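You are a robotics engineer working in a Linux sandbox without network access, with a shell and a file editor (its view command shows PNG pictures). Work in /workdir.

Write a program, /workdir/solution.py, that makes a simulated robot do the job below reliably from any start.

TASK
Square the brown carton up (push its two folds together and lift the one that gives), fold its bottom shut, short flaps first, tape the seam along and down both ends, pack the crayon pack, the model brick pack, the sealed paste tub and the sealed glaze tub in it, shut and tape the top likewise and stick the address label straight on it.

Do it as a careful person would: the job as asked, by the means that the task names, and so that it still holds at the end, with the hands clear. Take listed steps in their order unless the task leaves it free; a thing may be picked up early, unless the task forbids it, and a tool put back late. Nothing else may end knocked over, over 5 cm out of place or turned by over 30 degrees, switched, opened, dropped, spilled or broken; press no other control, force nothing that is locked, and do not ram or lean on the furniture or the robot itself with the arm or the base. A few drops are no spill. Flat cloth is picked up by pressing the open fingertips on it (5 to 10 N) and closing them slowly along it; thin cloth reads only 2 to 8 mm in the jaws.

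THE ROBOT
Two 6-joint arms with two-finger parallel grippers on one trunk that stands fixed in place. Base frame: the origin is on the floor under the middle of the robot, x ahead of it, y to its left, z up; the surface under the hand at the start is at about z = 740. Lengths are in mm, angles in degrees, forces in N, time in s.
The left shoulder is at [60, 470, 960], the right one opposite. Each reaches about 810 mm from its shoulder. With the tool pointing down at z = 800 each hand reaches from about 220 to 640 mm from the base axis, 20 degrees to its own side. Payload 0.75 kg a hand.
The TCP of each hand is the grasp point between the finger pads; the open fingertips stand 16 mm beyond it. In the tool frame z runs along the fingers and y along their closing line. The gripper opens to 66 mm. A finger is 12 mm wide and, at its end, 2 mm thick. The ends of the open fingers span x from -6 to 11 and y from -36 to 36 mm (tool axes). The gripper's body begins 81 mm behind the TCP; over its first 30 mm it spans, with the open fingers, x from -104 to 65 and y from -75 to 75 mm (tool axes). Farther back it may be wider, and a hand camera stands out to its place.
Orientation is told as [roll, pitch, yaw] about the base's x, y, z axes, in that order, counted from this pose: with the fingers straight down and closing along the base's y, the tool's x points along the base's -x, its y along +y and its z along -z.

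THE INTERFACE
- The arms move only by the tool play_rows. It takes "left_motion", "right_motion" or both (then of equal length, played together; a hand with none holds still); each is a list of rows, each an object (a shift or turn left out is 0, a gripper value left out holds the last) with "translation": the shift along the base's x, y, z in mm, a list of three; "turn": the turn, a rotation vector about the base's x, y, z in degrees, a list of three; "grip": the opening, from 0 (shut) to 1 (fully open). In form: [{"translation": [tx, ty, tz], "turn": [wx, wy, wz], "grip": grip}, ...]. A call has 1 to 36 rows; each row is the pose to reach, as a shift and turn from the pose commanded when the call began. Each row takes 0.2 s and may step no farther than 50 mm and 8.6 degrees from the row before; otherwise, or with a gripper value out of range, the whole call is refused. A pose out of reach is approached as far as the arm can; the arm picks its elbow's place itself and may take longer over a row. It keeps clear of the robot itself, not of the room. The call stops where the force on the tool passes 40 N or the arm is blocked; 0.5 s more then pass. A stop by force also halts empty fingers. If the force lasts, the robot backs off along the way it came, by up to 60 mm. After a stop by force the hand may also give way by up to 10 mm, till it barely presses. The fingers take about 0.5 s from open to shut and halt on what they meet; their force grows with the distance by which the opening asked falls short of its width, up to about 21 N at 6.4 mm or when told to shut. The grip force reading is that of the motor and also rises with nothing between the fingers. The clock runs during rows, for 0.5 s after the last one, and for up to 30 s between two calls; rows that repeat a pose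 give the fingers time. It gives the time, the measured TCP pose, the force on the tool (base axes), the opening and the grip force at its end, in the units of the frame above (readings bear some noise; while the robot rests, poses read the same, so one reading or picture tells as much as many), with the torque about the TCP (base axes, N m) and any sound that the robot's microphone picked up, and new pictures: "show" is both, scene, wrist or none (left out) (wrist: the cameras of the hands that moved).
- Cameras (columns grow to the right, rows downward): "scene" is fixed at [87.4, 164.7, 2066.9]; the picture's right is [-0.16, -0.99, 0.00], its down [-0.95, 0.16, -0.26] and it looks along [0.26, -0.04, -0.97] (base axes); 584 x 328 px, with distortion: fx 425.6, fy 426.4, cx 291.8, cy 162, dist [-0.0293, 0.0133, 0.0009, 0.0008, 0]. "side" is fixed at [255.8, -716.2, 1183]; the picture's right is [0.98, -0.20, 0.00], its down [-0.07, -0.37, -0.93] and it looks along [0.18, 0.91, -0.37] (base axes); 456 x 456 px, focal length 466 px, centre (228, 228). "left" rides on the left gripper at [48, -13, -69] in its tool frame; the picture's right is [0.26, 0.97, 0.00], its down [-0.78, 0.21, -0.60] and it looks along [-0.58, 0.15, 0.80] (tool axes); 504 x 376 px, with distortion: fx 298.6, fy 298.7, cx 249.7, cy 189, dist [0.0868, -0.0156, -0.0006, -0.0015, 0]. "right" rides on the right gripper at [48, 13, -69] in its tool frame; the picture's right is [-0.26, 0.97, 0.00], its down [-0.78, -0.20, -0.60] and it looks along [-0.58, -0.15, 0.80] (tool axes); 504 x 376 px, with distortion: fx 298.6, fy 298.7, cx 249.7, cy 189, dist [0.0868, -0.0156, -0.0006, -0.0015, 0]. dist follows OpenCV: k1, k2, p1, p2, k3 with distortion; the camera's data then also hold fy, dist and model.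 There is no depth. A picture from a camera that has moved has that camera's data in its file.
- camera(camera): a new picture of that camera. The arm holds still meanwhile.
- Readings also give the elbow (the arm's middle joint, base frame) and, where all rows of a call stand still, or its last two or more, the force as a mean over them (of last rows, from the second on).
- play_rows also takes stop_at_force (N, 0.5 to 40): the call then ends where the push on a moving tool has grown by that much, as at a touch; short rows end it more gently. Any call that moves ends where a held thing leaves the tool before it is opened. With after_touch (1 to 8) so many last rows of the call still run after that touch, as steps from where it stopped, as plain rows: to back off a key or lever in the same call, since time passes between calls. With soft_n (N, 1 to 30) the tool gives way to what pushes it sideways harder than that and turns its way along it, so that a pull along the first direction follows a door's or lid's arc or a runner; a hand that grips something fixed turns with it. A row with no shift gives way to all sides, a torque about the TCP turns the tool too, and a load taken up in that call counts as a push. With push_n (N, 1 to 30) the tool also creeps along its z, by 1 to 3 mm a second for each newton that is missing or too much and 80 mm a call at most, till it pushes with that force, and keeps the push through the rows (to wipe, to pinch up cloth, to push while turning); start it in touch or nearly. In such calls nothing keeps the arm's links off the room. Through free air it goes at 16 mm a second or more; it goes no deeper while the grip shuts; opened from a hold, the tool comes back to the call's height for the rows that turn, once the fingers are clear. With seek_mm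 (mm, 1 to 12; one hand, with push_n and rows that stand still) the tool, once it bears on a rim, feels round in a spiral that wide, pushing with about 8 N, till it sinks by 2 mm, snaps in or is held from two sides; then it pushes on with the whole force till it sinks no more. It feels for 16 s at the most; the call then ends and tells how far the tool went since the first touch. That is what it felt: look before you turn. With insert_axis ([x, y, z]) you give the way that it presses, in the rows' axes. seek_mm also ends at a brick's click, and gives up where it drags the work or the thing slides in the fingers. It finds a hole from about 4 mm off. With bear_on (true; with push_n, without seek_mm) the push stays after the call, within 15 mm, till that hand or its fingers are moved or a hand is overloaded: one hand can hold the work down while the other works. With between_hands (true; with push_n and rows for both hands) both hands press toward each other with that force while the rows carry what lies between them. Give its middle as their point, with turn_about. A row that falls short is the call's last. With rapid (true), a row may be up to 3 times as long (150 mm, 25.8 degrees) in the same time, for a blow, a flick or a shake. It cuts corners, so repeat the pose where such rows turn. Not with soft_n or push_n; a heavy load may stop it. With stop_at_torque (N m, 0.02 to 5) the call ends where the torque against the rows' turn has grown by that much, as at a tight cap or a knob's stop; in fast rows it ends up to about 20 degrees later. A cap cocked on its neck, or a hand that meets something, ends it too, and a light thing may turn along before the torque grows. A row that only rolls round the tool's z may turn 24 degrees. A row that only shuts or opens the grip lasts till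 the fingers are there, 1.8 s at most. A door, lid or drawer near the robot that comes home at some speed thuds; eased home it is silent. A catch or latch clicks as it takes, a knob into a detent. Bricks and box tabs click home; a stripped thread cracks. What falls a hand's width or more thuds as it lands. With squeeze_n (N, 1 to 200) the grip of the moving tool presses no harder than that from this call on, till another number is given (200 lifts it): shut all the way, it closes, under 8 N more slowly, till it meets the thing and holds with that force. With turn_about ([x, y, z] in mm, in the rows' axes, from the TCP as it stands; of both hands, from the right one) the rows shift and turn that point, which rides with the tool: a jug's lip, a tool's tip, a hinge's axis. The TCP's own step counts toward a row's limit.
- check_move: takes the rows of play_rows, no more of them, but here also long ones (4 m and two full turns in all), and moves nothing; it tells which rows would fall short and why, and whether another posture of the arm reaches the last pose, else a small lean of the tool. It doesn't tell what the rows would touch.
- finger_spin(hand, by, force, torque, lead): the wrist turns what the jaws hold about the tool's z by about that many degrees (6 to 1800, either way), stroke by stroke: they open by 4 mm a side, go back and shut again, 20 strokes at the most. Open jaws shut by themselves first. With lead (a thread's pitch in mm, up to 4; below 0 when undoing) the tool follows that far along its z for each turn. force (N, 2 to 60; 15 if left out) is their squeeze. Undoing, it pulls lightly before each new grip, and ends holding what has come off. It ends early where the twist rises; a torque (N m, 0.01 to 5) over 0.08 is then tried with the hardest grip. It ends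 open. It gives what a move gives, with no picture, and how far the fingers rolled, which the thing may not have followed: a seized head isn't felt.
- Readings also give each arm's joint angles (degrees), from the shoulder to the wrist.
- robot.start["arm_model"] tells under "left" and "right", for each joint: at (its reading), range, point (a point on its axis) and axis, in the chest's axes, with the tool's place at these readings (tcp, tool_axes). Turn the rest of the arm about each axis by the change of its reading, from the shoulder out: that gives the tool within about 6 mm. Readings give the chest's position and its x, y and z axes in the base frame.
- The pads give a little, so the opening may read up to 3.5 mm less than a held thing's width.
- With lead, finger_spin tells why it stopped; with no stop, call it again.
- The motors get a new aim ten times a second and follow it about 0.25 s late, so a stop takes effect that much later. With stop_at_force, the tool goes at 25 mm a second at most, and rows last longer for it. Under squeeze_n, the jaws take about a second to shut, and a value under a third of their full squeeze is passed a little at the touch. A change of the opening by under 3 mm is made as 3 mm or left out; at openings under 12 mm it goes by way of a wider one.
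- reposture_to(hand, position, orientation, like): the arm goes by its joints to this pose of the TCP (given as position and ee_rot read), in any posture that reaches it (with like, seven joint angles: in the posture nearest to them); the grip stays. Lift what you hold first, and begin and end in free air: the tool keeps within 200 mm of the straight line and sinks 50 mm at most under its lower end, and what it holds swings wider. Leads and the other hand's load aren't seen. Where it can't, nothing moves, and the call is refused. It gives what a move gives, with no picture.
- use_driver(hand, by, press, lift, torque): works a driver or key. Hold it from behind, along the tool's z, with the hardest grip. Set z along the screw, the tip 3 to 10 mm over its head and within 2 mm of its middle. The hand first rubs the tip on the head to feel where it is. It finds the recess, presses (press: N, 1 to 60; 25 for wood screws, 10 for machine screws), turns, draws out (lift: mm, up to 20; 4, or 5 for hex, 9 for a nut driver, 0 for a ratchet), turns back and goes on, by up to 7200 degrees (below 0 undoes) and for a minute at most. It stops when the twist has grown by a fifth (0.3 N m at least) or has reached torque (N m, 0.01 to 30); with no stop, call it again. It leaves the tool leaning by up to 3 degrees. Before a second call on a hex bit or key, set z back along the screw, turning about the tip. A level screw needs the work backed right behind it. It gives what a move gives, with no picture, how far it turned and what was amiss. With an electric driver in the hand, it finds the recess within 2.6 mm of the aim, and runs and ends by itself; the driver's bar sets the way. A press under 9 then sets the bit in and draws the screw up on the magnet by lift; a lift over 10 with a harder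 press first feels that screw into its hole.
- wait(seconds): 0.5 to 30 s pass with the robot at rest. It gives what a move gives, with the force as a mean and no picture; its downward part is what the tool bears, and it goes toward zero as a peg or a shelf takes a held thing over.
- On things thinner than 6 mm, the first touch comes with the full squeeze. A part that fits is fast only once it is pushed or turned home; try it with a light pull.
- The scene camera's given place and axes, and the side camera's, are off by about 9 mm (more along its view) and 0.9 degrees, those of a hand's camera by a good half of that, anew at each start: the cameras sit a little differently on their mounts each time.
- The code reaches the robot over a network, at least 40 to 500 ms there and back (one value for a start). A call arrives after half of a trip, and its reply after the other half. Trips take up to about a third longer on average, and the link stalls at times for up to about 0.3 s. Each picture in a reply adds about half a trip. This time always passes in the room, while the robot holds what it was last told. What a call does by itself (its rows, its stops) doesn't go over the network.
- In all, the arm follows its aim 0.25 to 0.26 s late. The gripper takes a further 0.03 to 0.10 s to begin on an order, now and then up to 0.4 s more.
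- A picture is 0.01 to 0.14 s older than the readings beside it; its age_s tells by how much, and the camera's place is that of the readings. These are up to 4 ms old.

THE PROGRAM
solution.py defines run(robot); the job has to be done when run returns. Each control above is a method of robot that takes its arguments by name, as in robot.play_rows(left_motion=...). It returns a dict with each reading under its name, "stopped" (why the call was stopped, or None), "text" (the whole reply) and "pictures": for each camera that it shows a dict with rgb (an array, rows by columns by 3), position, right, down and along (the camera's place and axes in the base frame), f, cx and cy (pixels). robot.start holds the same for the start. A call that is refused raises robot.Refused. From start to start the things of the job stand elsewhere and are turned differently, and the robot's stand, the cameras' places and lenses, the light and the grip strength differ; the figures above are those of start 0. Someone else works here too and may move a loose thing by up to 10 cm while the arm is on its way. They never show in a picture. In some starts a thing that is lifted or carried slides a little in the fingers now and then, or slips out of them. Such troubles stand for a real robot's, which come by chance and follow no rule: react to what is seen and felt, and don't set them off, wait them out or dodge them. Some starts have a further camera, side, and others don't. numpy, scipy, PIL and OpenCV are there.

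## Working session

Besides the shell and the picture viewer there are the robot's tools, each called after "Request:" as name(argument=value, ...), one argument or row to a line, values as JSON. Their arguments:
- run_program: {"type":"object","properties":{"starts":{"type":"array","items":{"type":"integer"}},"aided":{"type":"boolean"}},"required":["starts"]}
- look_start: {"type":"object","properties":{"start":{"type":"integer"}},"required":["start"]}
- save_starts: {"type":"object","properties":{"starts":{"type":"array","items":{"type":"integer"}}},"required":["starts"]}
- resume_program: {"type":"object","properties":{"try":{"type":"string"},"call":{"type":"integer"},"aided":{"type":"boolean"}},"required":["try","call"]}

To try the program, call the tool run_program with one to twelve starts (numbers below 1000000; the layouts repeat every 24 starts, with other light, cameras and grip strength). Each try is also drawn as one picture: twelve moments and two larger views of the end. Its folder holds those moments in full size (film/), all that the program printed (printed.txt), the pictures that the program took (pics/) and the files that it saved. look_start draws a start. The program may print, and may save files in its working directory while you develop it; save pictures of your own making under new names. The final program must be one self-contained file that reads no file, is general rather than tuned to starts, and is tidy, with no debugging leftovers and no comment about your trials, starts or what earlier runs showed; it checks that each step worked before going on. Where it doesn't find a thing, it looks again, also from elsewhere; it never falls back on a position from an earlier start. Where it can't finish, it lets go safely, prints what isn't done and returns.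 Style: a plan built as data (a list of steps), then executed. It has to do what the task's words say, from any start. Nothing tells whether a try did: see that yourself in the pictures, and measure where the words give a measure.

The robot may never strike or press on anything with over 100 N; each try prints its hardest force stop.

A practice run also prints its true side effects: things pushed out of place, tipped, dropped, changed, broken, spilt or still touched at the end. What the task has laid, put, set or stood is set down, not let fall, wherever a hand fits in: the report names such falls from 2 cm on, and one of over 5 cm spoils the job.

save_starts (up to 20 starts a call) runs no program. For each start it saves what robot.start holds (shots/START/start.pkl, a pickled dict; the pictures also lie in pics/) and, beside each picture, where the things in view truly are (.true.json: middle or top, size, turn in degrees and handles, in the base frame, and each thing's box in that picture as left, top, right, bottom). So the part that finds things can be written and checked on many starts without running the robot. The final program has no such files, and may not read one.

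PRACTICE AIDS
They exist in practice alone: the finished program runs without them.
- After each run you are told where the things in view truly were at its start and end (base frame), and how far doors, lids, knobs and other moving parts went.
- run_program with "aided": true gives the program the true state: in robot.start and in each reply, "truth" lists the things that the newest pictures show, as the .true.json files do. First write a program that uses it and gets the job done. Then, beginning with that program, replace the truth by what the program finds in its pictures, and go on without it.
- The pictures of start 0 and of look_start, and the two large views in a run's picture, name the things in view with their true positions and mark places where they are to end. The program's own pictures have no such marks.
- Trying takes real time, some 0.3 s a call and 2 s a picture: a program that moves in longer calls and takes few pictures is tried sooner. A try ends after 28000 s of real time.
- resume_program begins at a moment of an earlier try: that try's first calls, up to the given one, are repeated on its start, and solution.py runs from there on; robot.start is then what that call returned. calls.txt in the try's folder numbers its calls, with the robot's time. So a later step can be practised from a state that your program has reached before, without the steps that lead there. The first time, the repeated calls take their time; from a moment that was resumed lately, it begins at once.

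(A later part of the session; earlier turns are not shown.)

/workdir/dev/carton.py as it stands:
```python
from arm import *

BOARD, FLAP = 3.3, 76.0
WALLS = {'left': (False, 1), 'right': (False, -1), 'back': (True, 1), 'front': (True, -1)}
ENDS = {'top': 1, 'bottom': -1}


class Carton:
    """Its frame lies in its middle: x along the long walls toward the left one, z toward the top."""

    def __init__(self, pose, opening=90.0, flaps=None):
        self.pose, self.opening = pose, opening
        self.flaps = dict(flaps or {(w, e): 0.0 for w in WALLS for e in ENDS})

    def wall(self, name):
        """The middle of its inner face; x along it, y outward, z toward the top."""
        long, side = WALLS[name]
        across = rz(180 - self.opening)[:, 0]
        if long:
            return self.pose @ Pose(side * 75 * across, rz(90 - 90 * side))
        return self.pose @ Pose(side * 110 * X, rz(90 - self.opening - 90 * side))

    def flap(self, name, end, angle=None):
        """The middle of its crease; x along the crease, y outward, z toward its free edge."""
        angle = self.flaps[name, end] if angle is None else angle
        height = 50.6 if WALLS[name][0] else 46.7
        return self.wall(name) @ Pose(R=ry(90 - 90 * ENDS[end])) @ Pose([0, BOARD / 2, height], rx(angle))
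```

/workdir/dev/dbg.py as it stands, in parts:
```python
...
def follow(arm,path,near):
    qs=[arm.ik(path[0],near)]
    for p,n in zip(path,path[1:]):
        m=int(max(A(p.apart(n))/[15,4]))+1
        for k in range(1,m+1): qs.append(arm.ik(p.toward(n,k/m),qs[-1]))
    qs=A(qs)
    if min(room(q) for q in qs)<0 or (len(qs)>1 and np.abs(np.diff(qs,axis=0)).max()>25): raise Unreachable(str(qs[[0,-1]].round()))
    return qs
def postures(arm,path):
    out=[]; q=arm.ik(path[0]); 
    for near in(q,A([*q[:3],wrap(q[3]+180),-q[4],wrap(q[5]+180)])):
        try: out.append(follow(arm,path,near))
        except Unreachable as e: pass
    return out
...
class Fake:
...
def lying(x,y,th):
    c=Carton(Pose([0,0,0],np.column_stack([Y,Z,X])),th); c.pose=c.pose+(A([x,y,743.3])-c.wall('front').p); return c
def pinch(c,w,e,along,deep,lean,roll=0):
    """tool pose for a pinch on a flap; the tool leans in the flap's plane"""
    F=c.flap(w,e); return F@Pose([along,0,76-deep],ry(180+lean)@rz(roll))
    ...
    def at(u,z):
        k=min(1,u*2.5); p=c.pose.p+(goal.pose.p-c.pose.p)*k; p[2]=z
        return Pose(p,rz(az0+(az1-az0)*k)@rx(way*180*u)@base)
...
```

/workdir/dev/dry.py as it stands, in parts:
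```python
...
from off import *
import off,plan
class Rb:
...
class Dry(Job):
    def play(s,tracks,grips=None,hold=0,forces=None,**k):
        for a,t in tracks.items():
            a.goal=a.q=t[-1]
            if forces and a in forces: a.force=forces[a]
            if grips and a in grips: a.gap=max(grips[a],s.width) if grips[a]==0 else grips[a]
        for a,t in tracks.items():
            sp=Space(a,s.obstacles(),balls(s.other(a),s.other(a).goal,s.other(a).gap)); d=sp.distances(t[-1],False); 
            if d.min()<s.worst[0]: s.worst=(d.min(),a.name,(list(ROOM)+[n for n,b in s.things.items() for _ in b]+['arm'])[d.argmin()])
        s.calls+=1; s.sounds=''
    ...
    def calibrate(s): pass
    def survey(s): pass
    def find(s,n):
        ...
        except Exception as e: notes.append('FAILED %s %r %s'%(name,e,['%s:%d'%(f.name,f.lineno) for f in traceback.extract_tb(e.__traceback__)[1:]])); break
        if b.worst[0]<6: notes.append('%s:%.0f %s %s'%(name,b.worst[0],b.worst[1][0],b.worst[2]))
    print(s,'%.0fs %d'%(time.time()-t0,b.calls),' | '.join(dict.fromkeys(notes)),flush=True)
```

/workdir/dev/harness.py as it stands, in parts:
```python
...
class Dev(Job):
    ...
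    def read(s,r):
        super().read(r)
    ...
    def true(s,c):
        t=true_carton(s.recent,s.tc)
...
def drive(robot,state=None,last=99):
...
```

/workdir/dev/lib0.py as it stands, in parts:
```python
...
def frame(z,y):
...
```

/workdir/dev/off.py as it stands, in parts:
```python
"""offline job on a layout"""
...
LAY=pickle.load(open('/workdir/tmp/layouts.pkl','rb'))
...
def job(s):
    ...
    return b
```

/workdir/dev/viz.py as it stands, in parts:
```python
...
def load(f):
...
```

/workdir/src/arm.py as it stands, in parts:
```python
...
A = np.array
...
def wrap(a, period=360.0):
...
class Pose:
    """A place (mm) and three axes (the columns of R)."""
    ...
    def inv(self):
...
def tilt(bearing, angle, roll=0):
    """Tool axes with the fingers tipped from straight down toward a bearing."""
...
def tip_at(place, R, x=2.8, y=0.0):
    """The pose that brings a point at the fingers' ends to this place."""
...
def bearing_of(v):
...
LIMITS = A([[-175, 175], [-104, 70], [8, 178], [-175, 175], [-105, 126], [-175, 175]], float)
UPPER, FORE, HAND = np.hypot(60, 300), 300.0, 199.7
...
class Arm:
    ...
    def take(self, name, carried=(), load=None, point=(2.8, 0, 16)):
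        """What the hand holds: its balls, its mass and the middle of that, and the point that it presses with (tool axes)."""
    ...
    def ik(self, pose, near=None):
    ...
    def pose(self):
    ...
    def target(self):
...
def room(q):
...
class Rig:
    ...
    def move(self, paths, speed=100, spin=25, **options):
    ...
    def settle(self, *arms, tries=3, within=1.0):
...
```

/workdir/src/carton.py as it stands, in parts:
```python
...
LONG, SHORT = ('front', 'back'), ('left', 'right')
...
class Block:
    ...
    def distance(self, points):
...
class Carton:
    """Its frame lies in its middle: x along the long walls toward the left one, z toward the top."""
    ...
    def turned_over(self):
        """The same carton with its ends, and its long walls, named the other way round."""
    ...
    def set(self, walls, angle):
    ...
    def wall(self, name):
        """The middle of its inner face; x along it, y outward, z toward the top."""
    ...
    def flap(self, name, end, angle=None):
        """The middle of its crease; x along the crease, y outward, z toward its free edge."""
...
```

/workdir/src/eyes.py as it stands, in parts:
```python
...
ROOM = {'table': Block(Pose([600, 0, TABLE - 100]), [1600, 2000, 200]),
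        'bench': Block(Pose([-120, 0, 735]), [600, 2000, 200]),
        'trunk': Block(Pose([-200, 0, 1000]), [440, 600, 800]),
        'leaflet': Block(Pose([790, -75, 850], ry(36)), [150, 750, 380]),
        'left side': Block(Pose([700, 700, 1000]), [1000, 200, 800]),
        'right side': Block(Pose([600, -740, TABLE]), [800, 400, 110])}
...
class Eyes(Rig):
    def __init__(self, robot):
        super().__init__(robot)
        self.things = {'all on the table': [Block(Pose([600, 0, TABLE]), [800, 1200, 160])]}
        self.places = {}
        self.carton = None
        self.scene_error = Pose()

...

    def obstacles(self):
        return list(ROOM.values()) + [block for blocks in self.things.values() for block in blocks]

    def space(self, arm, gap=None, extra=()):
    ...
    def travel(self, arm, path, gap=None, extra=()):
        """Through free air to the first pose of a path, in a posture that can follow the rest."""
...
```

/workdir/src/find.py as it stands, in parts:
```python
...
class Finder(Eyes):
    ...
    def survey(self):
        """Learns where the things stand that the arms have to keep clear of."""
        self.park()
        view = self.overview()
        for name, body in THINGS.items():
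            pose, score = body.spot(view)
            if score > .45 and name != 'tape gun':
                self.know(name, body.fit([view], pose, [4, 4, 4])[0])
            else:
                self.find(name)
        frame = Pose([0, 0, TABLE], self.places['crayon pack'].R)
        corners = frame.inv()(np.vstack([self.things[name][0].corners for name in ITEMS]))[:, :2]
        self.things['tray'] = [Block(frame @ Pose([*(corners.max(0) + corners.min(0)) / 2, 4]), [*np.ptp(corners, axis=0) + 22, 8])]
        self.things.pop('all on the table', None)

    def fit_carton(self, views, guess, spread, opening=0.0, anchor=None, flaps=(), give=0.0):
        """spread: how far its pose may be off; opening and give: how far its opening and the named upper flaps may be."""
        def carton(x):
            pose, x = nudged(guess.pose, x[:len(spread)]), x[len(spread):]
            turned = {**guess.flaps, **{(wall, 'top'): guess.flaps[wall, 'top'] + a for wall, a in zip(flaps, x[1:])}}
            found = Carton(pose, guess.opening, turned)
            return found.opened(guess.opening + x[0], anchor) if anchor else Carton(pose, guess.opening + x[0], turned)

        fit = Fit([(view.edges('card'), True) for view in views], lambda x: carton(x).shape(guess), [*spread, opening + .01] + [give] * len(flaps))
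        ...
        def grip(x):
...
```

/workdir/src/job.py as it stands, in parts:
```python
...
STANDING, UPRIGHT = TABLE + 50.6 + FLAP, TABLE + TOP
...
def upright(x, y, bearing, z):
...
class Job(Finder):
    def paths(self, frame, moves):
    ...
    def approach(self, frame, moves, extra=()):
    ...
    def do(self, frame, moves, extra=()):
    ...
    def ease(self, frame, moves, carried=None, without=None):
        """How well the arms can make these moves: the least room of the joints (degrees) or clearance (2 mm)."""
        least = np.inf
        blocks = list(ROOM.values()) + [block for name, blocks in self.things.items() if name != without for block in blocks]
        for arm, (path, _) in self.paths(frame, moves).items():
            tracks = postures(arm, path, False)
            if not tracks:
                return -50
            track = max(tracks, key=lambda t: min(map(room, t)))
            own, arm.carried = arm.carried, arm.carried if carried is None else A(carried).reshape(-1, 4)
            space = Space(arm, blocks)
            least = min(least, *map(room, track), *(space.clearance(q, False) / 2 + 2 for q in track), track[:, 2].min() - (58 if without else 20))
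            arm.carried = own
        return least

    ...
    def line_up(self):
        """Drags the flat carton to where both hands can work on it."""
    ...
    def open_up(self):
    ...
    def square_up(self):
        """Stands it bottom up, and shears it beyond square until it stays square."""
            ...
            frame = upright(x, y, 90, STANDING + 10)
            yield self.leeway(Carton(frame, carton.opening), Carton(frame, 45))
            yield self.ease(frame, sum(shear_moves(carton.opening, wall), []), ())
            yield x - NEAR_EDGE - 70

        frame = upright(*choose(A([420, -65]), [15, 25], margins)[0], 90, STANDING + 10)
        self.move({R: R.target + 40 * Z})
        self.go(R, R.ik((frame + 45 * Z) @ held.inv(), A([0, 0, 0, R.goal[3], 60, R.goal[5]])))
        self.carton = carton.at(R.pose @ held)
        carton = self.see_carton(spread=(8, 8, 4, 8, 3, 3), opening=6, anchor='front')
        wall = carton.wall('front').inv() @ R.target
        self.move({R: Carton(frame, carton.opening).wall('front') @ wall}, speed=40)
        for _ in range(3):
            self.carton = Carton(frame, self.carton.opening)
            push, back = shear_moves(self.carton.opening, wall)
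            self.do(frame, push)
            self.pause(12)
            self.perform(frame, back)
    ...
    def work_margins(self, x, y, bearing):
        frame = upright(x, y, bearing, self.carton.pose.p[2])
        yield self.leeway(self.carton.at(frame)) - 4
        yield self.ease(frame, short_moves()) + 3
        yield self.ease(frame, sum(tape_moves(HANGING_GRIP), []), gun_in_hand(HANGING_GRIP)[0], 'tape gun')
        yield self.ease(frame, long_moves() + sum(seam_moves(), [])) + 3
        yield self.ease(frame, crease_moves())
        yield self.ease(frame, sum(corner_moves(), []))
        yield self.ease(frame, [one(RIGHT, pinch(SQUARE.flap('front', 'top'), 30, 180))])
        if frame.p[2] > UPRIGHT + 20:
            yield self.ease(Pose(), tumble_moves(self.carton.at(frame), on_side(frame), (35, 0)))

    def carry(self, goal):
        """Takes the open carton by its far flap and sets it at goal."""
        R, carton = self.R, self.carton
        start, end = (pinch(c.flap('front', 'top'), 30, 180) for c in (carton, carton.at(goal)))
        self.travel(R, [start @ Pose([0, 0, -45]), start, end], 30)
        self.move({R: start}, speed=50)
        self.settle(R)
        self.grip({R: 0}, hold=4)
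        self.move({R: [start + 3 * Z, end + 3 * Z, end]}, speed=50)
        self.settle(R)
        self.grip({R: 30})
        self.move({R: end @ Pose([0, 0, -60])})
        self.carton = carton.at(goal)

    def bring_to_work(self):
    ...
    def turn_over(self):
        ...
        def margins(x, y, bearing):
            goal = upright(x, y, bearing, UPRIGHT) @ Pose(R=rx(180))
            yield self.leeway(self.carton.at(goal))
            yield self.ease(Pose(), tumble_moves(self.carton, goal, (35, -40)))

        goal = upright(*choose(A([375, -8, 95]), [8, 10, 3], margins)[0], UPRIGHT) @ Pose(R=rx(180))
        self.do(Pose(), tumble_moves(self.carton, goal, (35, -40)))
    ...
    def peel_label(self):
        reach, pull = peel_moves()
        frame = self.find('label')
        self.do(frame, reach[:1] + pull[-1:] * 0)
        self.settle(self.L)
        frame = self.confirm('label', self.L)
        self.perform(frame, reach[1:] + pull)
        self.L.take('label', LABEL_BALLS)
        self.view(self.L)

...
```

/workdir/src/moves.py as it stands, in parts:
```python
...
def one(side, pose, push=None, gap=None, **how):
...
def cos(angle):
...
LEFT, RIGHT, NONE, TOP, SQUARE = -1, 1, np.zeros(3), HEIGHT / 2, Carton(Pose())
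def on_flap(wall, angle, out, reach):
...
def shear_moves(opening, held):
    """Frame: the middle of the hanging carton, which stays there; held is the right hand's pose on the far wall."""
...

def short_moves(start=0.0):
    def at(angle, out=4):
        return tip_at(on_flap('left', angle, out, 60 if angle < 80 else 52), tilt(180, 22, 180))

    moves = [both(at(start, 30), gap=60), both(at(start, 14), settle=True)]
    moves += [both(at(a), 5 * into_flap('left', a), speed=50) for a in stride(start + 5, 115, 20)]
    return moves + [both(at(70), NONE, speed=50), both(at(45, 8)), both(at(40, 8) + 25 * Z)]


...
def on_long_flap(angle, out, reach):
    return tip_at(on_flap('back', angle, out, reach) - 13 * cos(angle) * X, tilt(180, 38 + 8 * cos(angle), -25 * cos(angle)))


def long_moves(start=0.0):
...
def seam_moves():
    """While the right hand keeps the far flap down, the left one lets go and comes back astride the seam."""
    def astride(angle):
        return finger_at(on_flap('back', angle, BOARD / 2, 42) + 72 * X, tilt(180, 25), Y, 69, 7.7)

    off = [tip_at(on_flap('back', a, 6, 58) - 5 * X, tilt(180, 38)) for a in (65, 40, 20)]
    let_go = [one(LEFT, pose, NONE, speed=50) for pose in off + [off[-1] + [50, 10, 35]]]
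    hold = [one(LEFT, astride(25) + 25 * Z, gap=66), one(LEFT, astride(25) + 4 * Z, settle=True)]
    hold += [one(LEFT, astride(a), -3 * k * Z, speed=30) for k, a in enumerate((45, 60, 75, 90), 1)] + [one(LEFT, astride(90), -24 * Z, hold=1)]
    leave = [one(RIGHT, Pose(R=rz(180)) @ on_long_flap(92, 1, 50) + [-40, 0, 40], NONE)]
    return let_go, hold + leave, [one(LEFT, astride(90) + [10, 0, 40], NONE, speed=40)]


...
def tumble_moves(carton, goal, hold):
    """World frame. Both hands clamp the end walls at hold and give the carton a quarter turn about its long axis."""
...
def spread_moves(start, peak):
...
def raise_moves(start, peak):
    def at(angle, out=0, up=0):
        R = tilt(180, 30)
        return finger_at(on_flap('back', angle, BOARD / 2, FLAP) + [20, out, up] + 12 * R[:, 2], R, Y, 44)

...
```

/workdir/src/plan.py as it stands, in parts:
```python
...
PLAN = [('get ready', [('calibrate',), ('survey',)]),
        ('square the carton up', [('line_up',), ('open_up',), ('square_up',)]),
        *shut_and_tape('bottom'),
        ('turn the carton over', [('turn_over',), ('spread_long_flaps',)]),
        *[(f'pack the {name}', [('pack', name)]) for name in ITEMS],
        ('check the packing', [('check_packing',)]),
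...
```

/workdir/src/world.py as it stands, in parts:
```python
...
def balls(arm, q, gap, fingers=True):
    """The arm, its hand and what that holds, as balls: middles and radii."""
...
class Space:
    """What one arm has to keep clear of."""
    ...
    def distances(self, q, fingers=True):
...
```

```bash
cd /workdir; cat > dev/why.py <<'E'
import sys; sys.path.insert(0,'/workdir/dev')
from dry import *
def why(b,F,moves,carried=None,closely=False):
    bl=list(ROOM.values()); nm=list(ROOM)
    for arm,(path,_) in b.paths(F,moves).items():
        try:
            q=arm.ik(path[0]); ts=[follow(arm,path,near,closely) for near in (q,A([*q[:3],wrap(q[3]+180),-q[4],wrap(q[5]+180)]))]
        except Unreachable:
            print('  ',arm.name,'too far',[int(np.linalg.norm(p.p-p.R[:,2]*HAND-arm.shoulder)) for p in path]); continue
        t=max(ts,key=lambda t:min(map(room,t))); arm.carried=np.zeros((0,4)) if carried is None else carried
        r=np.minimum(t-LIMITS[:,0],LIMITS[:,1]-t); D=A([Space(arm,bl).distances(q,False) for q in t]); arm.take(None)
        print('  ',arm.name,'room',r.min(0).round(),'at',r.min(1).argmin(),'J3',t[:,2].min().round(),t[:,2].argmin(),'J5',np.abs(t[:,4]).min().round(),'jump',np.abs(np.diff(t,axis=0)).max(initial=0).round(),'clear',D.min().round(),nm[D.min(0).argmin()],D.min(1).argmin(),'of',len(t))
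def mutual(b,F,moves):
    cur=[None,None]; gaps=[66,66]; out=[]
    best={a:max(postures(a,p,False),key=lambda t:min(map(room,t)))[0] for a,(p,_) in b.paths(F,moves).items()}
    cur=[best.get(a) for a in b.arms]
    for m in moves:
        for k,a in enumerate(b.arms):
            if m.poses[k]: cur[k]=a.ik(F@m.poses[k],cur[k])
            if m.gaps[k] is not None: gaps[k]=m.gaps[k]
        (p,r),(q,s)=[balls(a,c,g) for a,c,g in zip(b.arms,cur,gaps)]
        d=np.linalg.norm(p[:,None]-q,axis=2)-r[:,None]-s; i,j=np.unravel_index(d.argmin(),d.shape); out.append('%.0f(%d,%d)'%(d.min(),i,j))
    print(' '.join(out))
E
cat > tmp/t9.py <<'E'
import sys; sys.path.insert(0,'/workdir/dev')
from why import *
b=off.job(22)
F=upright(412,-127,114,STANDING)
print('long'); mutual(b,F,long_moves()+sum(seam_moves(),[]))
c=Carton(Pose(),125); wall=c.wall('front').inv()@pinch(c.flap('front','top'),33,0)
cc=lying(Pose([480,-10,740]),55); held=pinch(cc.flap('back','bottom'),33,0); cc=cc.turned_over(); wall=cc.wall('front').inv()@held
print('shear'); mutual(b,upright(424,-46,90,STANDING+10),sum(shear_moves(125,wall),[]))
F=upright(370,-8,96,UPRIGHT)
print('raise'); mutual(b,F,raise_moves(-66,25)); why(b,F,raise_moves(-66,25))
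print('spread'); mutual(b,F,spread_moves(0,-115)); why(b,F,spread_moves(0,-115))
for lean,roll in ((30,180),(40,180),(30,0),(40,0),(20,180)):
  for a in (-15,0):
    c=Carton(F); c.set(LONG,a); print('carry',lean,roll,a)
    s,e=(pinch(k.flap('front','top'),lean,roll) for k in (c,c.at(upright(412,-127,114,UPRIGHT))))
    why(b,Pose(),[one(RIGHT,p) for p in (s@Pose([0,0,-45]),s,e,e@Pose([0,0,-60]))],closely=True)
E
python3 tmp/t9.py; grep -n "def " dev/dbg.py | tr '\n' ' ' | cut -c1-2500
```

```text
long
83(11,11) 72(11,11) 35(11,11) 16(11,11) 2(11,11) -7(11,11) -12(11,11) -10(11,11) 1(11,11) 5(11,11) 9(11,11) 31(6,11) 35(6,11) 80(40,11) 46(11,11) 34(11,11) 21(11,11) 14(11,11) 9(11,11) 7(11,11) 7(11,11) 51(11,11) 54(11,11)
shear
147(7,7) 133(7,7) 128(7,7) 117(7,7) 104(7,7) 90(7,7) 76(7,7) 61(25,17) 48(25,17) 34(30,17) 46(26,17) 57(25,17) 69(25,17) 81(7,7) 93(7,7) 112(7,7) 141(7,7)
raise
166(6,6) 166(6,6) 153(6,6) 142(6,6) 127(6,48) 103(44,44) 78(40,40) 54(40,40) 25(11,11) -7(11,11) 70(40,40) 70(40,40)
   right room [130.  15.  26. 147.  50. 110.] at 1 J3 34.0 0 J5 55.0 jump 14.0 clear 113.0 trunk 9 of 12
   left room [109.  46.  74. 153.  79. 131.] at 9 J3 89.0 9 J5 28.0 jump 8.0 clear 69.0 trunk 0 of 12
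spread
65(11,11) 65(11,11) 103(11,6) 127(6,11) 143(6,6) 157(6,6) 168(6,6) 174(6,6) 174(6,6) 169(6,6) 169(6,6) 155(6,6) 155(6,6)
   right room [133.  12.  15. 147.  40. 108.] at 8 J3 23.0 12 J5 60.0 jump 21.0 clear 111.0 bench 8 of 13
   left room [108.  45.  72. 151.  80. 135.] at 9 J3 90.0 0 J5 22.0 jump 13.0 clear 42.0 bench 9 of 13
carry 30 180 -15
   right too far [606, 602, 612, 633]
carry 30 180 0
   right room [132.  27.  46. 144.  42.  85.] at 4 J3 54.0 16 J5 62.0 jump 4.0 clear 116.0 trunk 4 of 17
carry 40 180 -15
   right too far [579, 579, 601, 619]
carry 40 180 0
   right room [134.  26.  50. 133.  43.  78.] at 11 J3 58.0 15 J5 54.0 jump 4.0 clear 120.0 trunk 4 of 16
carry 30 0 -15
   right too far [606, 602, 612, 633]
carry 30 0 0
   right room [132.  27.  46. 144.  42.  57.] at 4 J3 54.0 16 J5 62.0 jump 4.0 clear 116.0 trunk 4 of 17
carry 40 0 -15
   right too far [579, 579, 601, 619]
carry 40 0 0
   right room [134.  26.  50. 133.  43.  70.] at 11 J3 58.0 15 J5 54.0 jump 4.0 clear 120.0 trunk 4 of 16
carry 20 180 -15
   right too far [635, 625, 622, 646]
carry 20 180 0
   right room [129.  22.  37. 155.  38.  92.] at 3 J3 45.0 0 J5 73.0 jump 4.0 clear 112.0 trunk 3 of 16
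5:def say(*a): print(*a,file=LOG,flush=True) 7:    def __init__(s,robot,start=22): 10:    def read(s,r): 12:    def cam(s,c,tag=None): 19:    def rep(s,*arms): 21:    def ct(s,tag='',*cams): 33:    def go(s,paths,**k): 35:def tilt(az,t,roll=0): return rz(az)@ry(-t)@DOWN@rz(roll) 36:def tipat(p,Rm,x=2.8,y=0): return Pose(A(p,float)-Rm@A([x,y,16]),Rm) 37:def lookpose(arm,eye,at,up): 40:def gunpose(p,az,lean): 45:def true_carton(now,prev): 55:    def res(x): 62:def flat0(): return Carton(Pose([395,-85,745.9],np.column_stack([Y,Z,X])),2.0) 63:def ct(b,tag,*cams): 70:def spat(p,az,t,roll=90,gap=66): 73:def crack(b,dx=70): 81:    def PR(th,s,under=3.3,du=0): 92:def fixed22(): 96:def space(b,arm,gap=None,skip=(),box=None,other=True): 101:def follow(arm,path,near): 109:def postures(arm,path): 115:def travel(b,arm,path,gap=None,**k): 126:def check(b,arm,path,gap,tag='',**k): 136:    def __init__(s,start=22): s.start=pickle.load(open(f'/workdir/shots/{start}/start.pkl','rb')) 137:def lying(x,y,th): 139:def pinch(c,w,e,along,deep,lean,roll=0): 142:def corners(c): 144:def standup(b,spot=(495,-60)): 148:    def rot(a,P): return Pose(piv)@Pose(R=turn(ax*a))@Pose(-piv)@P 163:def stand(x,y,th=90,yaw=0,up=False): 166:def resumed(robot,box): 170:def azim(v): return np.degrees(np.arctan2(v[1],v[0])) 171:def sq(c,th=90): 174:def straddle(c,w,e,h,g,t=24,roll=-90,out=0): 179:def tape_path(mid,az,down=50,press=0,l0=10,l1=55,l2=30): 187:def hold_gun(b,grip=GUN_GRIP): 189:def true_grip(b,tag='',cams=('scene','side')): 194:    def res(x): 197:def others(b): 200:def taus(b,a): 205:def carry(b,goal,e='bottom'): 210:def overfold(b,e='bottom'): 218:def fold_long(b,e='bottom',tl=46,roll=-25): 232:def hold_gun(b,grip=GUN_GRIP): 234:def look(b,arm,at,eye,tag=None,gap=None,need=20): 249:def clamp(pose,side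,p,out=0): 254:def flip(b,goal,way=1,f=9,p0=30,p1=-35): 257:    def at(u,z): 272:def tumble(b,goal,at,f=7,gap=50,p=9): 275:    def hand(P,s,out=0): 292:def flip(b,goal): 296:def spread(b,walls,e='top',peak=-110): 316:def pack(b,names=ITEMS): 341:def carry(b,goal,e='bottom',w='back',lean=30,roll=180): 346:def stand(x,y,th=90,yaw=0,up=False): 350:def raise_long(b,e='top',peak=25,gap=44): 353:    def F(ang,out=0,up=0): 367:def fold_short(b,e='bottom',peak=115): 377:def tape(b,e,G0=Pose([562.5,-445.5,769]),down=62): 390:    def st(tag,*cams): 416:def handover(b,e): 418:    def H(ang,up=0): 424:def true_grip2(b): 432:    def res(x): 435:def tau6(b): 
```

```bash
cd /workdir; sed -n '205,231p;296,366p' dev/dbg.py | cut -c1-260
```

```text
def carry(b,goal,e='bottom'):
    L,R=b.arms; c=sq(b.box); G=pinch(c,'back',e,0,15,30,180); G2=pinch(goal,'back',e,0,15,30,180)
    b.travel(R,[G@Pose([0,0,-45]),G,G2],gap=30); b.move({R:G},speed=50); b.settle(R); b.grip({R:0},hold=4)
    b.move({R:[G+[0,0,3],G2+[0,0,3],G2]},speed=50); b.settle(R); b.grip({R:30}); b.move({R:G2@Pose([0,0,-60])})
    b.box=Carton(goal.pose,90,c.flaps); return b.ct('carried','scene','side')
def overfold(b,e='bottom'):
    L,R=b.arms; c=sq(b.box)
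    S=lambda h,g,out=1:{a:straddle(c,w,e,h,g,24,r,out) for a,w,r in((L,'left',-90),(R,'right',90))}
    for a in(R,L): b.travel(a,[S(-60,60)[a],S(38,60)[a]],gap=60)
    b.move(S(-20,60,4)); b.settle(L,R); b.move(S(36,60),speed=30)
    for g in(50,40,30,22,17,17): b.move(S(37,g),speed=30,grips={L:g,R:g},hold=2)
    b.robot.wait(seconds=3); b.move(S(37,60,3),speed=30,grips={L:60,R:60}); b.move(S(-70,60,3))
    b.box.flaps['left',e]=b.box.flaps['right',e]=90; return b.ct('overfolded','side','scene')
def fold_long(b,e='bottom',tl=46,roll=-25):
    L,R=b.arms; c=sq(b.box); az=azim(c.pose.R[:,0]); t=c.pose.R[:,0]; co=lambda a:np.cos(np.radians(a))
    far,near=('back','front') if c.pose.R[0,1]>0 else ('front','back')
    F=lambda ang,out=4.5,r=62:{a:tipat(c.flap(w,e,ang)([0,out,r])+t*s*13*co(ang),tilt(z,38+(tl-38)*co(ang),roll*co(ang))) for a,w,z,s in((R,far,az,1),(L,near,az+180,-1))}
    N=lambda ang,f=7:{a:-c.flap(w,e,ang).R[:,1]*f for a,w in((R,far),(L,near))}
    O=lambda ang:F(ang,9*co(ang)+1,62-ang/8)
    a0=min(0,c.flaps[far,e],c.flaps[near,e])
    for a in(R,L): b.travel(a,[F(a0,24,72)[a],F(45)[a],F(92)[a]],gap=0)
    b.move(F(a0,18,70)); b.settle(L,R)
    for ang in(a0/2,0,15,30,45,60,75,90): b.move(O(ang),speed=40,forces=N(ang))
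    b.move(O(92),forces=N(90,11)); b.ct('shut','scene'); b.robot.wait(seconds=4)
    for ang,f in((70,3),(50,0),(35,0)): b.move(O(ang),speed=40,forces=N(ang,f))
    b.move({a:a.target+[0,0,40] for a in b.arms}); b.box.flaps['back',e]=b.box.flaps['front',e]=52; return b.ct('long','scene','side')
GUN_GRIP=Pose([562.5,-445.5,769]).inv()@tipat([378,-412,744],DOWN@rz(180))
def spread(b,walls,e='top',peak=-110):
    L,R=b.arms; c=sq(b.box); az=azim(c.pose.R[:,0]); t=c.pose.R[:,0]; co=lambda a:np.cos(np.radians(a))
    if walls=='long':
        far,near=('back','front') if c.pose.R[0,1]>0 else ('front','back'); W={R:far,L:near}
        F=lambda ang,inn=0,r=62:{a:tipat(c.flap(W[a],e,ang)([0,-4.5-inn,r])+t*s*15,tilt(z,30,0)) for a,z,s in((R,az,-1),(L,az+180,1))}; gap=0
    else:
        W={L:'left',R:'right'}; gap=50
        F=lambda ang,inn=0,r=62:{a:tipat(c.flap(W[a],e,ang)([0,-3-inn,r]),tilt(z,12+max(0,-ang-40)*.2,180)) for a,z in((R,az),(L,az+180))}
    angs=list(range(-15,peak,-15))+[peak]
    for a in(R,L): b.check(a,[F(k)[a] for k in[0]+angs],gap,walls,skip=[(W[a],e)])
    for a in(R,L): b.travel(a,[F(0,12,100)[a]]+[F(k)[a] for k in angs],gap=gap)
    b.move(F(0,12)); b.settle(L,R)
    for k in angs:
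        b.move(F(k),speed=40,forces={a:c.flap(W[a],e,k).R[:,1]*6 for a in W})
        if k%30==0 or k==peak: b.ct('sp%d'%k,'scene','side')
    b.robot.wait(seconds=3); b.move({a:a.target+[0,0,30] for a in W},speed=40,forces={L:0*Z,R:0*Z}); b.move({a:a.target+[0,0,90] for a in W})
    for w in W.values(): b.box.flaps[w,e]=peak*.6
    return b.ct('spread','scene','side')
ITEMS={'crayon pack':((100,46,20),8),'model brick pack':((72,46,34),21),'sealed paste tub':((52,52,40),26),'sealed glaze tub':((42,42,38),25)}
SPOTS={'crayon pack':[(-22,-15)],'model brick pack':[(26,-30),(-20,-30)],'sealed paste tub':[(-14,42)],'sealed glaze tub':[(31,-5)]}
def pack(b,names=ITEMS):
    L,R=b.arms; b.fixed=fixed22(); b.fixed['board']=Block(Pose([350,250,744]),[170,200,8])
    foot={n:Pose([*b.tr[n]['centre'][:2],748],rz(b.tr[n]['yaw'])) for n in ITEMS}
    for n in ITEMS: b.fixed[n]=Block(foot[n]+[0,0,ITEMS[n][0][2]/2],ITEMS[n][0])
    for n in names:
        (l,w,h),tip=ITEMS[n]; c=sq(b.box); del b.fixed[n]; sp=space(b,L,w+10); best=[]; fl=Pose([*c.pose.p[:2],747.3],rz(azim(c.pose.R[:,0])))
        for p in(-18,-9,0,9,18):
          for off in((-15,0,15) if l>w else(0,)):
            G=tipat([off,0,tip+abs(p)*.08],ry(p)@DOWN); picks=[]; puts=[]
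            for yaw in((0,180) if l>w else range(0,360,30)):
                T=foot[n]@Pose(R=rz(yaw))@G
                try: picks+=[(min(sp.clearance(q[0],False),min(room(k) for k in q)),T) for q in postures(L,[T,T+[0,0,60]])]
                except Unreachable: pass
            for yaw in((90,270) if l>w else(75,90,105,255,270,285)):
                Ts=[fl@Pose([s,m,0],rz(yaw))@G for s,m in SPOTS[n]]
                try: puts+=[(min(min(sp.clearance(k,False) for k in q[::2]),min(room(k) for k in q)),Ts) for q in postures(L,[Ts[0]+[0,0,120]]+Ts+[Ts[-1]+[0,0,120]])]
                except Unreachable: pass
            if picks and puts:
                a,d=max(picks,key=lambda x:x[0]),max(puts,key=lambda x:x[0]); best.append((min(a[0],d[0],20)-abs(off)*.05-abs(p)*.02,a[0],d[0],p,off,a[1],d[1],G))
        sc,*info,T,Ts,G=max(best,key=lambda x:x[0]); say(n,A(info))
        b.travel(L,[T+[0,0,50],T],gap=66); b.move({L:T+[0,0,25]}); b.settle(L); b.move({L:T},speed=40); b.grip({L:w-5},hold=4); say('  gap',L.gap)
        b.move({L:T+[0,0,70]},speed=60); L.carried=np.column_stack([G.inv()([[x,0,h/2] for x in np.linspace(-(l-w)/2,(l-w)/2,3)]),[np.hypot(w,h)/2]*3])
        b.travel(L,[Ts[0]+[0,0,130]]+Ts); b.move({L:Ts[0]+[0,0,30]},speed=60); b.settle(L); b.move({L:[k+[0,0,3] for k in Ts]+Ts[-1:]},speed=30); b.rep(L)
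        b.grip({L:w+8}); L.carried=np.zeros((0,4)); b.move({L:Ts[-1]+[0,0,130]},speed=60); b.cam('left',n[-9:-4].strip()); k=b.ct('packed','scene','side')
        say('  ',[(m[:8],k.pose.inv()(b.tr[m]['centre']).round().tolist(),b.tr[m]['yaw'],b.tr[m]['tilt']) for m in ITEMS])
def carry(b,goal,e='bottom',w='back',lean=30,roll=180):
    L,R=b.arms; c=sq(b.box); G=pinch(c,w,e,0,15,lean,roll); G2=pinch(goal,w,e,0,15,lean,roll)
    b.travel(R,[G@Pose([0,0,-45]),G,G2],gap=30); b.move({R:G},speed=50); b.settle(R); b.grip({R:0},hold=4)
    b.move({R:[G+[0,0,3],G2+[0,0,3],G2]},speed=50); b.settle(R); b.grip({R:30}); b.move({R:G2@Pose([0,0,-60])})
    b.box=Carton(goal.pose,90,c.flaps); return b.ct('carried','scene','side')
def stand(x,y,th=90,yaw=0,up=False):
    c=Carton(Pose([x,y,740+(52.4 if up else 126.5)],rz(yaw)@(np.column_stack([Y,-X,Z]) if up else np.column_stack([Y,X,-Z]))),th)
    if up: c.flaps.update({(w,'bottom'):90 for w in WALLS})
    return c
def raise_long(b,e='top',peak=25,gap=44):
    L,R=b.arms; c=sq(b.box); az=azim(c.pose.R[:,0]); t=c.pose.R[:,0]
    far,near=('back','front') if c.pose.R[0,1]>0 else ('front','back'); W={R:far,L:near}
    def F(ang,out=0,up=0):
        o={}
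        for a,z,s in((R,az,-1),(L,az+180,1)):
            Rm=tilt(z,30,0); n=c.wall(W[a]).R[:,1]; o[a]=tipat(c.flap(W[a],e,ang)([0,1.65,76])+n*out+t*s*20+Z*up+Rm[:,2]*(12 if ang<0 else 12),Rm,2.8,np.sign(Rm[:,1]@n)*gap/2)
        return o
    a0=min(c.flaps[w,e] for w in W.values()); angs=list(np.linspace(a0,peak,8))
    for a in(R,L): b.check(a,[F(k)[a] for k in angs],gap,'raise',skip=[(W[a],e)],other=False)
    for a in(R,L): b.travel(a,[F(a0,9,45)[a]]+[F(k)[a] for k in angs],gap=gap)
    b.move(F(a0,9)); b.settle(L,R); b.move(F(a0),speed=20)
    for k in angs[1:]:
        b.move(F(k),speed=40,forces={a:-c.wall(W[a]).R[:,1]*6 for a in W}); b.ct('ra%d'%k,'scene','side')
    b.move(F(peak-35),speed=40,forces={L:0*Z,R:0*Z}); b.move({a:a.target+[0,0,50] for a in W})
    for w in W.values(): b.box.flaps[w,e]=0
    return b.ct('raised','scene','side')
```

```bash
cd /workdir; python3 - <<'E'
s=open('src/moves.py').read()
s=s.replace("""    return tip_at(on_flap('back', angle, out, reach) - 13 * cos(angle) * X, tilt(180, 38 + 8 * cos(angle), -25 * cos(angle)))""",
"""    return tip_at(on_flap('back', angle, out, reach) + (7 - 20 * cos(angle) ** 2.5) * X, tilt(180, 38 + 8 * cos(angle), -25 * cos(angle)))""")
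s=s.replace("(7 - 20 * cos(angle) ** 2.5)","(7 - 20 * abs(cos(angle)) ** 2.5)")
s=s.replace("on_flap('back', a, 6, 58) - 5 * X","on_flap('back', a, 6, 58) + 5 * X")
s=s.replace("+ [20, out, up] + 12","+ [20 + max(angle, 0) / 4, out, up] + 12")
open('src/moves.py','w').write(s)
s=open('src/job.py').read()
s=s.replace("""        yield self.ease(frame, [one(RIGHT, pinch(SQUARE.flap('front', 'top'), 30, 180))])
""","")
s=s.replace('''        """Takes the open carton by its far flap and sets it at goal."""
        R, carton = self.R, self.carton
        start, end = (pinch(c.flap('front', 'top'), 30, 180) for c in (carton, carton.at(goal)))
        self.travel(R, [start @ Pose([0, 0, -45]), start, end], 30)
        self.move({R: start}, speed=50)
        self.settle(R)
        self.grip({R: 0}, hold=4)
        self.move({R: [start + 3 * Z, end + 3 * Z, end]}, speed=50)
        self.settle(R)
        self.grip({R: 30})
        self.move({R: end @ Pose([0, 0, -60])})
        self.carton = carton.at(goal)
''','''        """Takes the open carton by a long flap and sets it at goal."""
        ways = [carry_moves(self.carton, goal, *grip) for grip in (('front', 30, 180), ('back', -30, 0))]
        self.do(Pose(), max(ways, key=lambda moves: min(20, self.ease(Pose(), moves))))
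        self.carton = self.carton.at(goal)
''')
s=s.replace("""            yield self.ease(Pose(), tumble_moves(self.carton, goal, (35, -40)))
""","""            yield self.ease(Pose(), tumble_moves(self.carton, goal, (35, -40)))
            yield self.ease(upright(x, y, bearing, UPRIGHT), spread_moves(0, -115) + [one(LEFT, tip_at([-22, -25, -35], DOWN @ rz(90)))]) + 2
""")
open('src/job.py','w').write(s)
s=open('src/moves.py').read()
s=s.replace('''def short_moves(''','''def carry_moves(carton, goal, wall, lean, roll):
    """World frame."""
    start, end = (pinch(c.flap(wall, 'top'), lean, roll) for c in (carton, carton.at(goal)))
    take = [one(RIGHT, start @ Pose([0, 0, -45]), gap=30), one(RIGHT, start, speed=50, settle=True), one(RIGHT, start, gap=0, hold=4)]
    bring = [one(RIGHT, start + 3 * Z), one(RIGHT, end + 3 * Z, speed=50), one(RIGHT, end, settle=True)]
    return take + bring + [one(RIGHT, end, gap=30, hold=3), one(RIGHT, end @ Pose([0, 0, -55]))]


def short_moves(''',1)
open('src/moves.py','w').write(s)
s=open('dev/dry.py').read()
s=s.replace("s.worst=(d.min(),a.name,","s.worst=(d.min(),a.name[0]+str([f.lineno for f in traceback.extract_stack() if f.filename.endswith('job.py')][0]),")
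s=s.replace("import off,plan","import off,plan,traceback").replace("b.worst[1][0]","b.worst[1]")
s=s.replace("if b.worst[0]<6:","if b.worst[0]<4 and not(b.worst[2]=='table' and name in('pack','put_gun_back')):")
open('dev/dry.py','w').write(s)
E
python3 dev/dry.py 22 0 & python3 dev/dry.py 9 2; wait
```

```text
9 29s 601 [486.  -9.   7.] 8 | [485.  -9.   5.] 7 | [437. -62.] 11 | square_up:-10 l160 arm | [ 412. -131.  113.] 8 | fold_long_flaps:3 l238 arm | fetch_gun:-28 r263 leaflet | put_gun_back:-68 r300 leaflet | [363.  -8.  97.] 2 | stand_long_flaps:-3 l213 arm | [ 412. -127.  114.] 6
22 33s 604 [483. -11.  -1.] 9 | [483. -11.   0.] 9 | [424. -46.] 12 | square_up:-10 l160 arm | [ 412. -131.  113.] 8 | fold_long_flaps:3 l238 arm | [363.  -2.  95.] 6 | stand_long_flaps:-3 l213 arm | [ 412. -127.  114.] 6
2 31s 604 [494. -49.  -1.] 9 | [493. -49.  -1.] 9 | [424. -46.] 12 | square_up:-10 l160 arm | [ 412. -131.  113.] 8 | fold_long_flaps:3 l238 arm | put_gun_back:-8 r300 leaflet | [354.   8.  95.] 8 | stand_long_flaps:-3 l213 arm | [ 412. -127.  114.] 6
0 31s 605 [472.  14.   0.] 6 | [424. -46.] 12 | square_up:-10 l160 arm | [ 412. -125.  114.] 7 | fold_long_flaps:3 l238 arm | [354.   8.  95.] 6 | stand_long_flaps:-3 l213 arm | [ 412. -127.  114.] 6
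```

```bash
cd /workdir; sed -n 158,162p src/job.py; cat > tmp/t10.py <<'E'
import sys; sys.path.insert(0,'/workdir/dev')
from why import *
b=off.job(22); b.robot=Rb(); b.calls=0; b.width=0; b.worst=(99,)
b.line_up(); b.open_up()
op=b.play
def play(tracks,**k):
    op(tracks,**k)
    (p,r),(q,s)=[balls(a,a.goal,a.gap) for a in b.arms]
    d=np.linalg.norm(p[:,None]-q,axis=2)-r[:,None]-s; i,j=np.unravel_index(d.argmin(),d.shape)
    if d.min()<20: print('%.0f'%d.min(),i,j,len(q),b.L.target.p,b.R.target.p)
b.play=play; b.square_up()
E
python3 tmp/t10.py; python3 - <<'E'
import pickle,sys; sys.path.insert(0,'/workdir/dev')
from off import *
for s in range(24):
    b=job(s); P=b.places.get('tape gun'); l=LAY[s]
    print(s,P and (P.p[:2].round(),round(bearing_of(P.R[:,0]))),[n for n in THINGS if n not in b.places],{k:v for k,v in l.items() if k not in('things','carton','board')} if s<2 else '')
E
```

```text
            self.carton = Carton(frame, self.carton.opening)
            push, back = shear_moves(self.carton.opening, wall)
            self.do(frame, push)
            self.pause(12)
            self.perform(frame, back)
-2 41 117 137 [452.5 111.6 969.8] [494.6 -75.1 988.2]
-4 45 117 137 [444.  103.5 967.5] [494.6 -75.1 988.2]
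-8 44 118 137 [430.9  84.6 966.3] [494.6 -75.1 988.2]
-4 44 118 137 [425.6  78.5 965.9] [494.6 -75.1 988.2]
5 48 118 137 [424.7  78.8 965.9] [499.2 -60.3 988.2]
12 10 118 137 [423.9  78.8 965.9] [500.6 -44.8 988.2]
8 10 118 137 [423.1  78.7 965.9] [498.8 -29.4 988.2]
-3 11 118 137 [421.6  78.5 965.9] [493.9 -14.7 988.2]
-10 11 118 137 [419.2  77.8 965.9] [486.1  -1.3 988.2]
-1 11 104 137 [416.9  76.7 965.9] [475.7  10.2 988.2]
-8 11 103 137 [414.9  75.2 965.9] [463.1  19.3 988.2]
0 11 104 137 [416.6  76.5 965.9] [473.8  11.8 988.2]
-8 11 118 137 [418.5  77.5 965.9] [483.1   2.6 988.2]
-9 11 118 137 [420.5  78.2 965.9] [490.6  -8.2 988.2]
3 11 118 137 [422.6  78.6 965.9] [496.1 -20.  988.2]
8 10 118 137 [423.2  78.8 965.9] [499.5 -32.6 988.2]
11 48 118 137 [424.   86.8 966.3] [500.6 -45.7 988.2]
8 36 118 137 [424.  119.8 998.1] [500.6 -45.7 988.2]
6 30 103 137 [424.  119.8 998.1] [500.6 -45.7 988.2]
0 (array([ 564., -376.]), -5) [] {'score': np.float32(0.56356335)}
1 (array([ 572., -414.]), 0) [] {'score': np.float32(0.5890949)}
2 (array([ 679., -491.]), -4) [] 
3 (array([ 650., -443.]), 6) [] 
4 (array([ 706., -457.]), -5) [] 
5 (array([ 620., -382.]), 12) [] 
6 (array([ 608., -441.]), 12) [] 
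7 (array([ 657., -446.]), -9) [] 
8 (array([ 531., -457.]), 5) [] 
9 (array([ 695., -394.]), -5) [] 
10 (array([ 634., -383.]), 5) [] 
11 (array([ 624., -410.]), 15) [] 
12 (array([ 630., -411.]), -10) [] 
13 (array([ 600., -442.]), 9) [] 
14 (array([ 567., -439.]), 1) [] 
15 (array([ 673., -410.]), 16) [] 
16 (array([ 574., -344.]), 10) [] 
17 (array([ 562., -446.]), 0) [] 
18 (array([ 612., -430.]), 5) [] 
19 (array([ 625., -485.]), -10) [] 
20 (array([ 676., -450.]), 0) [] 
21 (array([ 684., -433.]), -6) [] 
22 (array([ 575., -439.]), 1) [] 
23 (array([ 562., -446.]), 0) [] 
```

```bash
cd /workdir; python3 - <<'E'
import pickle,sys,json,glob; sys.path.insert(0,'/workdir/dev')
from off import *
names=set()
for s in range(24):
    T={}
    for f in glob.glob(f'shots/{s}/**/*.true.json',recursive=True):
        d=json.load(open(f)); d=d if isinstance(d,list) else d.get('things',d)
        T.update({t['name']:t for t in d})
    names|=set(T); b=job(s); lf=[t for n,t in T.items() if 'leaf' in n or 'instr' in n]
    print(s,[(t['centre'],t['size'],t['yaw']) for t in lf],'gun',b.places['tape gun'].p[:2].round(),'carton',b.carton.pose.p[:2].round(),round(bearing_of(b.carton.pose.R[:,2])),'label',b.places['label'].p[:2].round(),round(bearing_of(b.places['label'].R[:,0])),'tray',LAY[s]['board']['centre'][:2])
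print([n for n in names if 'carton' not in n])
E
```

```text
0 [] gun [ 564. -376.] carton [367. -51.] -29 label [533. 363.] -11 tray [361.0, 288.0]
1 [] gun [ 572. -414.] carton [ 435. -109.] 5 label [521. 242.] 8 tray [355.0, 343.0]
2 [] gun [ 679. -491.] carton [ 506. -125.] 10 label [633. 278.] 9 tray [471.0, 260.0]
3 [] gun [ 650. -443.] carton [ 506. -108.] 4 label [628. 316.] -20 tray [448.0, 232.0]
4 [] gun [ 706. -457.] carton [ 482. -126.] -5 label [612. 302.] 17 tray [448.0, 224.0]
5 [] gun [ 620. -382.] carton [ 364. -127.] 14 label [498. 278.] 0 tray [345.0, 252.0]
6 [] gun [ 608. -441.] carton [ 455. -100.] -15 label [570. 243.] 18 tray [381.0, 236.0]
7 [] gun [ 657. -446.] carton [447. -66.] -2 label [577. 250.] -22 tray [374.0, 246.0]
8 [] gun [ 531. -457.] carton [464. -95.] 25 label [499. 320.] -11 tray [0, 0]
9 [] gun [ 695. -394.] carton [510. -92.] 4 label [599. 303.] 17 tray [429.0, 223.0]
10 [] gun [ 634. -383.] carton [509. -94.] 8 label [624. 297.] -2 tray [462.0, 218.0]
11 [] gun [ 624. -410.] carton [ 344. -103.] -2 label [523. 280.] 13 tray [343.0, 267.0]
12 [] gun [ 630. -411.] carton [ 465. -102.] 15 label [575. 241.] -31 tray [362.0, 235.0]
13 [] gun [ 600. -442.] carton [376. -93.] 25 label [494. 231.] -6 tray [344.0, 232.0]
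14 [] gun [ 567. -439.] carton [ 433. -117.] 7 label [497. 281.] -11 tray [334.0, 339.0]
15 [] gun [ 673. -410.] carton [ 472. -104.] -1 label [614. 288.] -3 tray [425.0, 233.0]
16 [] gun [ 574. -344.] carton [416. -30.] 22 label [517. 331.] -18 tray [344.0, 306.0]
17 [] gun [ 562. -446.] carton [395. -85.] 0 label [529. 245.] 0 tray [397.0, 307.0]
18 [] gun [ 612. -430.] carton [430. -98.] -10 label [529. 230.] -4 tray [0, 0]
19 [] gun [ 625. -485.] carton [ 477. -125.] 1 label [626. 292.] -8 tray [447.0, 248.0]
20 [] gun [ 676. -450.] carton [ 455. -113.] -22 label [629. 245.] 0 tray [453.0, 257.0]
21 [] gun [ 684. -433.] carton [ 450. -118.] -13 label [632. 270.] -18 tray [469.0, 257.0]
22 [] gun [ 575. -439.] carton [395. -85.] 0 label [529. 245.] 0 tray [350.0, 250.0]
23 [] gun [ 562. -446.] carton [395. -85.] 0 label [529. 245.] 0 tray [350.0, 250.0]
['address label', 'sealed glaze tub', 'order parts board', 'label feeder', 'model brick pack', 'crayon pack', 'sealed paste tub']
```

```bash
cd /workdir; python3 - <<'E'
s=open('src/job.py').read()
s=s.replace("""        self.carton = carton.at(R.pose @ held)
""","""        R.take('carton')
        self.carton = carton.at(R.pose @ held)
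""")
s=s.replace("self.do(frame, reach[:1] + pull[-1:] * 0)","self.approach(frame, reach + pull)")
s=s.replace("""        blocks = list(ROOM.values()) + [block for name, blocks in self.things.items() if name != without for block in blocks]
""","""        blocks = self.obstacles(without)
""")
open('src/job.py','w').write(s)
s=open('src/eyes.py').read()
s=s.replace("""    def obstacles(self):
        return list(ROOM.values()) + [block for blocks in self.things.values() for block in blocks]
""","""    def obstacles(self, without=None):
        return list(self.room.values()) + [block for name, blocks in self.things.items() if name != without for block in blocks]
""")
s=s.replace("""        self.places = {}
""","""        self.room, self.places = dict(ROOM), {}
""")
open('src/eyes.py','w').write(s)
s=open('src/find.py').read()
s=s.replace("""        self.things.pop('all on the table', None)
""","""        self.things.pop('all on the table', None)
        self.push_leaflet_back()

    def push_leaflet_back(self):
        \"\"\"The leaflet stands behind all the things.\"\"\"
        points, leaflet = np.vstack([block.rim() for blocks in self.things.values() for block in blocks] + [self.carton.corners]), ROOM['leaflet']
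        while leaflet.distance(points) < 10:
            leaflet = Block(leaflet.pose + 5 * X, leaflet.size)
        self.room['leaflet'] = leaflet
""")
open('src/find.py','w').write(s)
s=open('dev/dry.py').read()
s=s.replace("def survey(s): pass","def survey(s): s.push_leaflet_back()")
open('dev/dry.py','w').write(s)
E
cat > dev/sol.sh <<'E'
#!/bin/bash
# sol.sh last [state-run next]
cd /workdir; ST=None
if [ -n "$2" ]; then F=$(ls runs/$2/s$(printf %02d $3)_*.pkl | tail -1); ST="'/workdir/$F'"; echo $F; fi
cat > solution.py <<EE
import sys; sys.path.insert(0,'/workdir/dev')
from harness import *
def run(robot): drive(robot,$ST,$1)
EE
E
chmod +x dev/sol.sh; dev/sol.sh 99; python3 -c "
import sys; sys.path.insert(0,'src')
from plan import *
print(list(enumerate(' '.join(st) for _,s in PLAN for st in s)))"; (python3 dev/dry.py 1 3 4 5 6 7 8 9 10 11 12 13 14 15 16 17 18 19 20 21 > tmp/dry.txt 2>&1 &)
```

```text
[(0, 'calibrate'), (1, 'survey'), (2, 'line_up'), (3, 'open_up'), (4, 'square_up'), (5, 'stand_long_flaps'), (6, 'bring_to_work'), (7, 'stand_long_flaps'), (8, 'fold_short_flaps'), (9, 'fold_long_flaps'), (10, 'fetch_gun'), (11, 'tape'), (12, 'put_gun_back'), (13, 'check_tape'), (14, 'turn_over'), (15, 'spread_long_flaps'), (16, 'pack crayon pack'), (17, 'pack model brick pack'), (18, 'pack paste tub'), (19, 'pack glaze tub'), (20, 'check_packing'), (21, 'stand_long_flaps'), (22, 'bring_to_work'), (23, 'stand_long_flaps'), (24, 'fold_short_flaps'), (25, 'fold_long_flaps'), (26, 'fetch_gun'), (27, 'tape'), (28, 'put_gun_back'), (29, 'check_tape'), (30, 'peel_label'), (31, 'stick_label'), (32, 'park')]
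```

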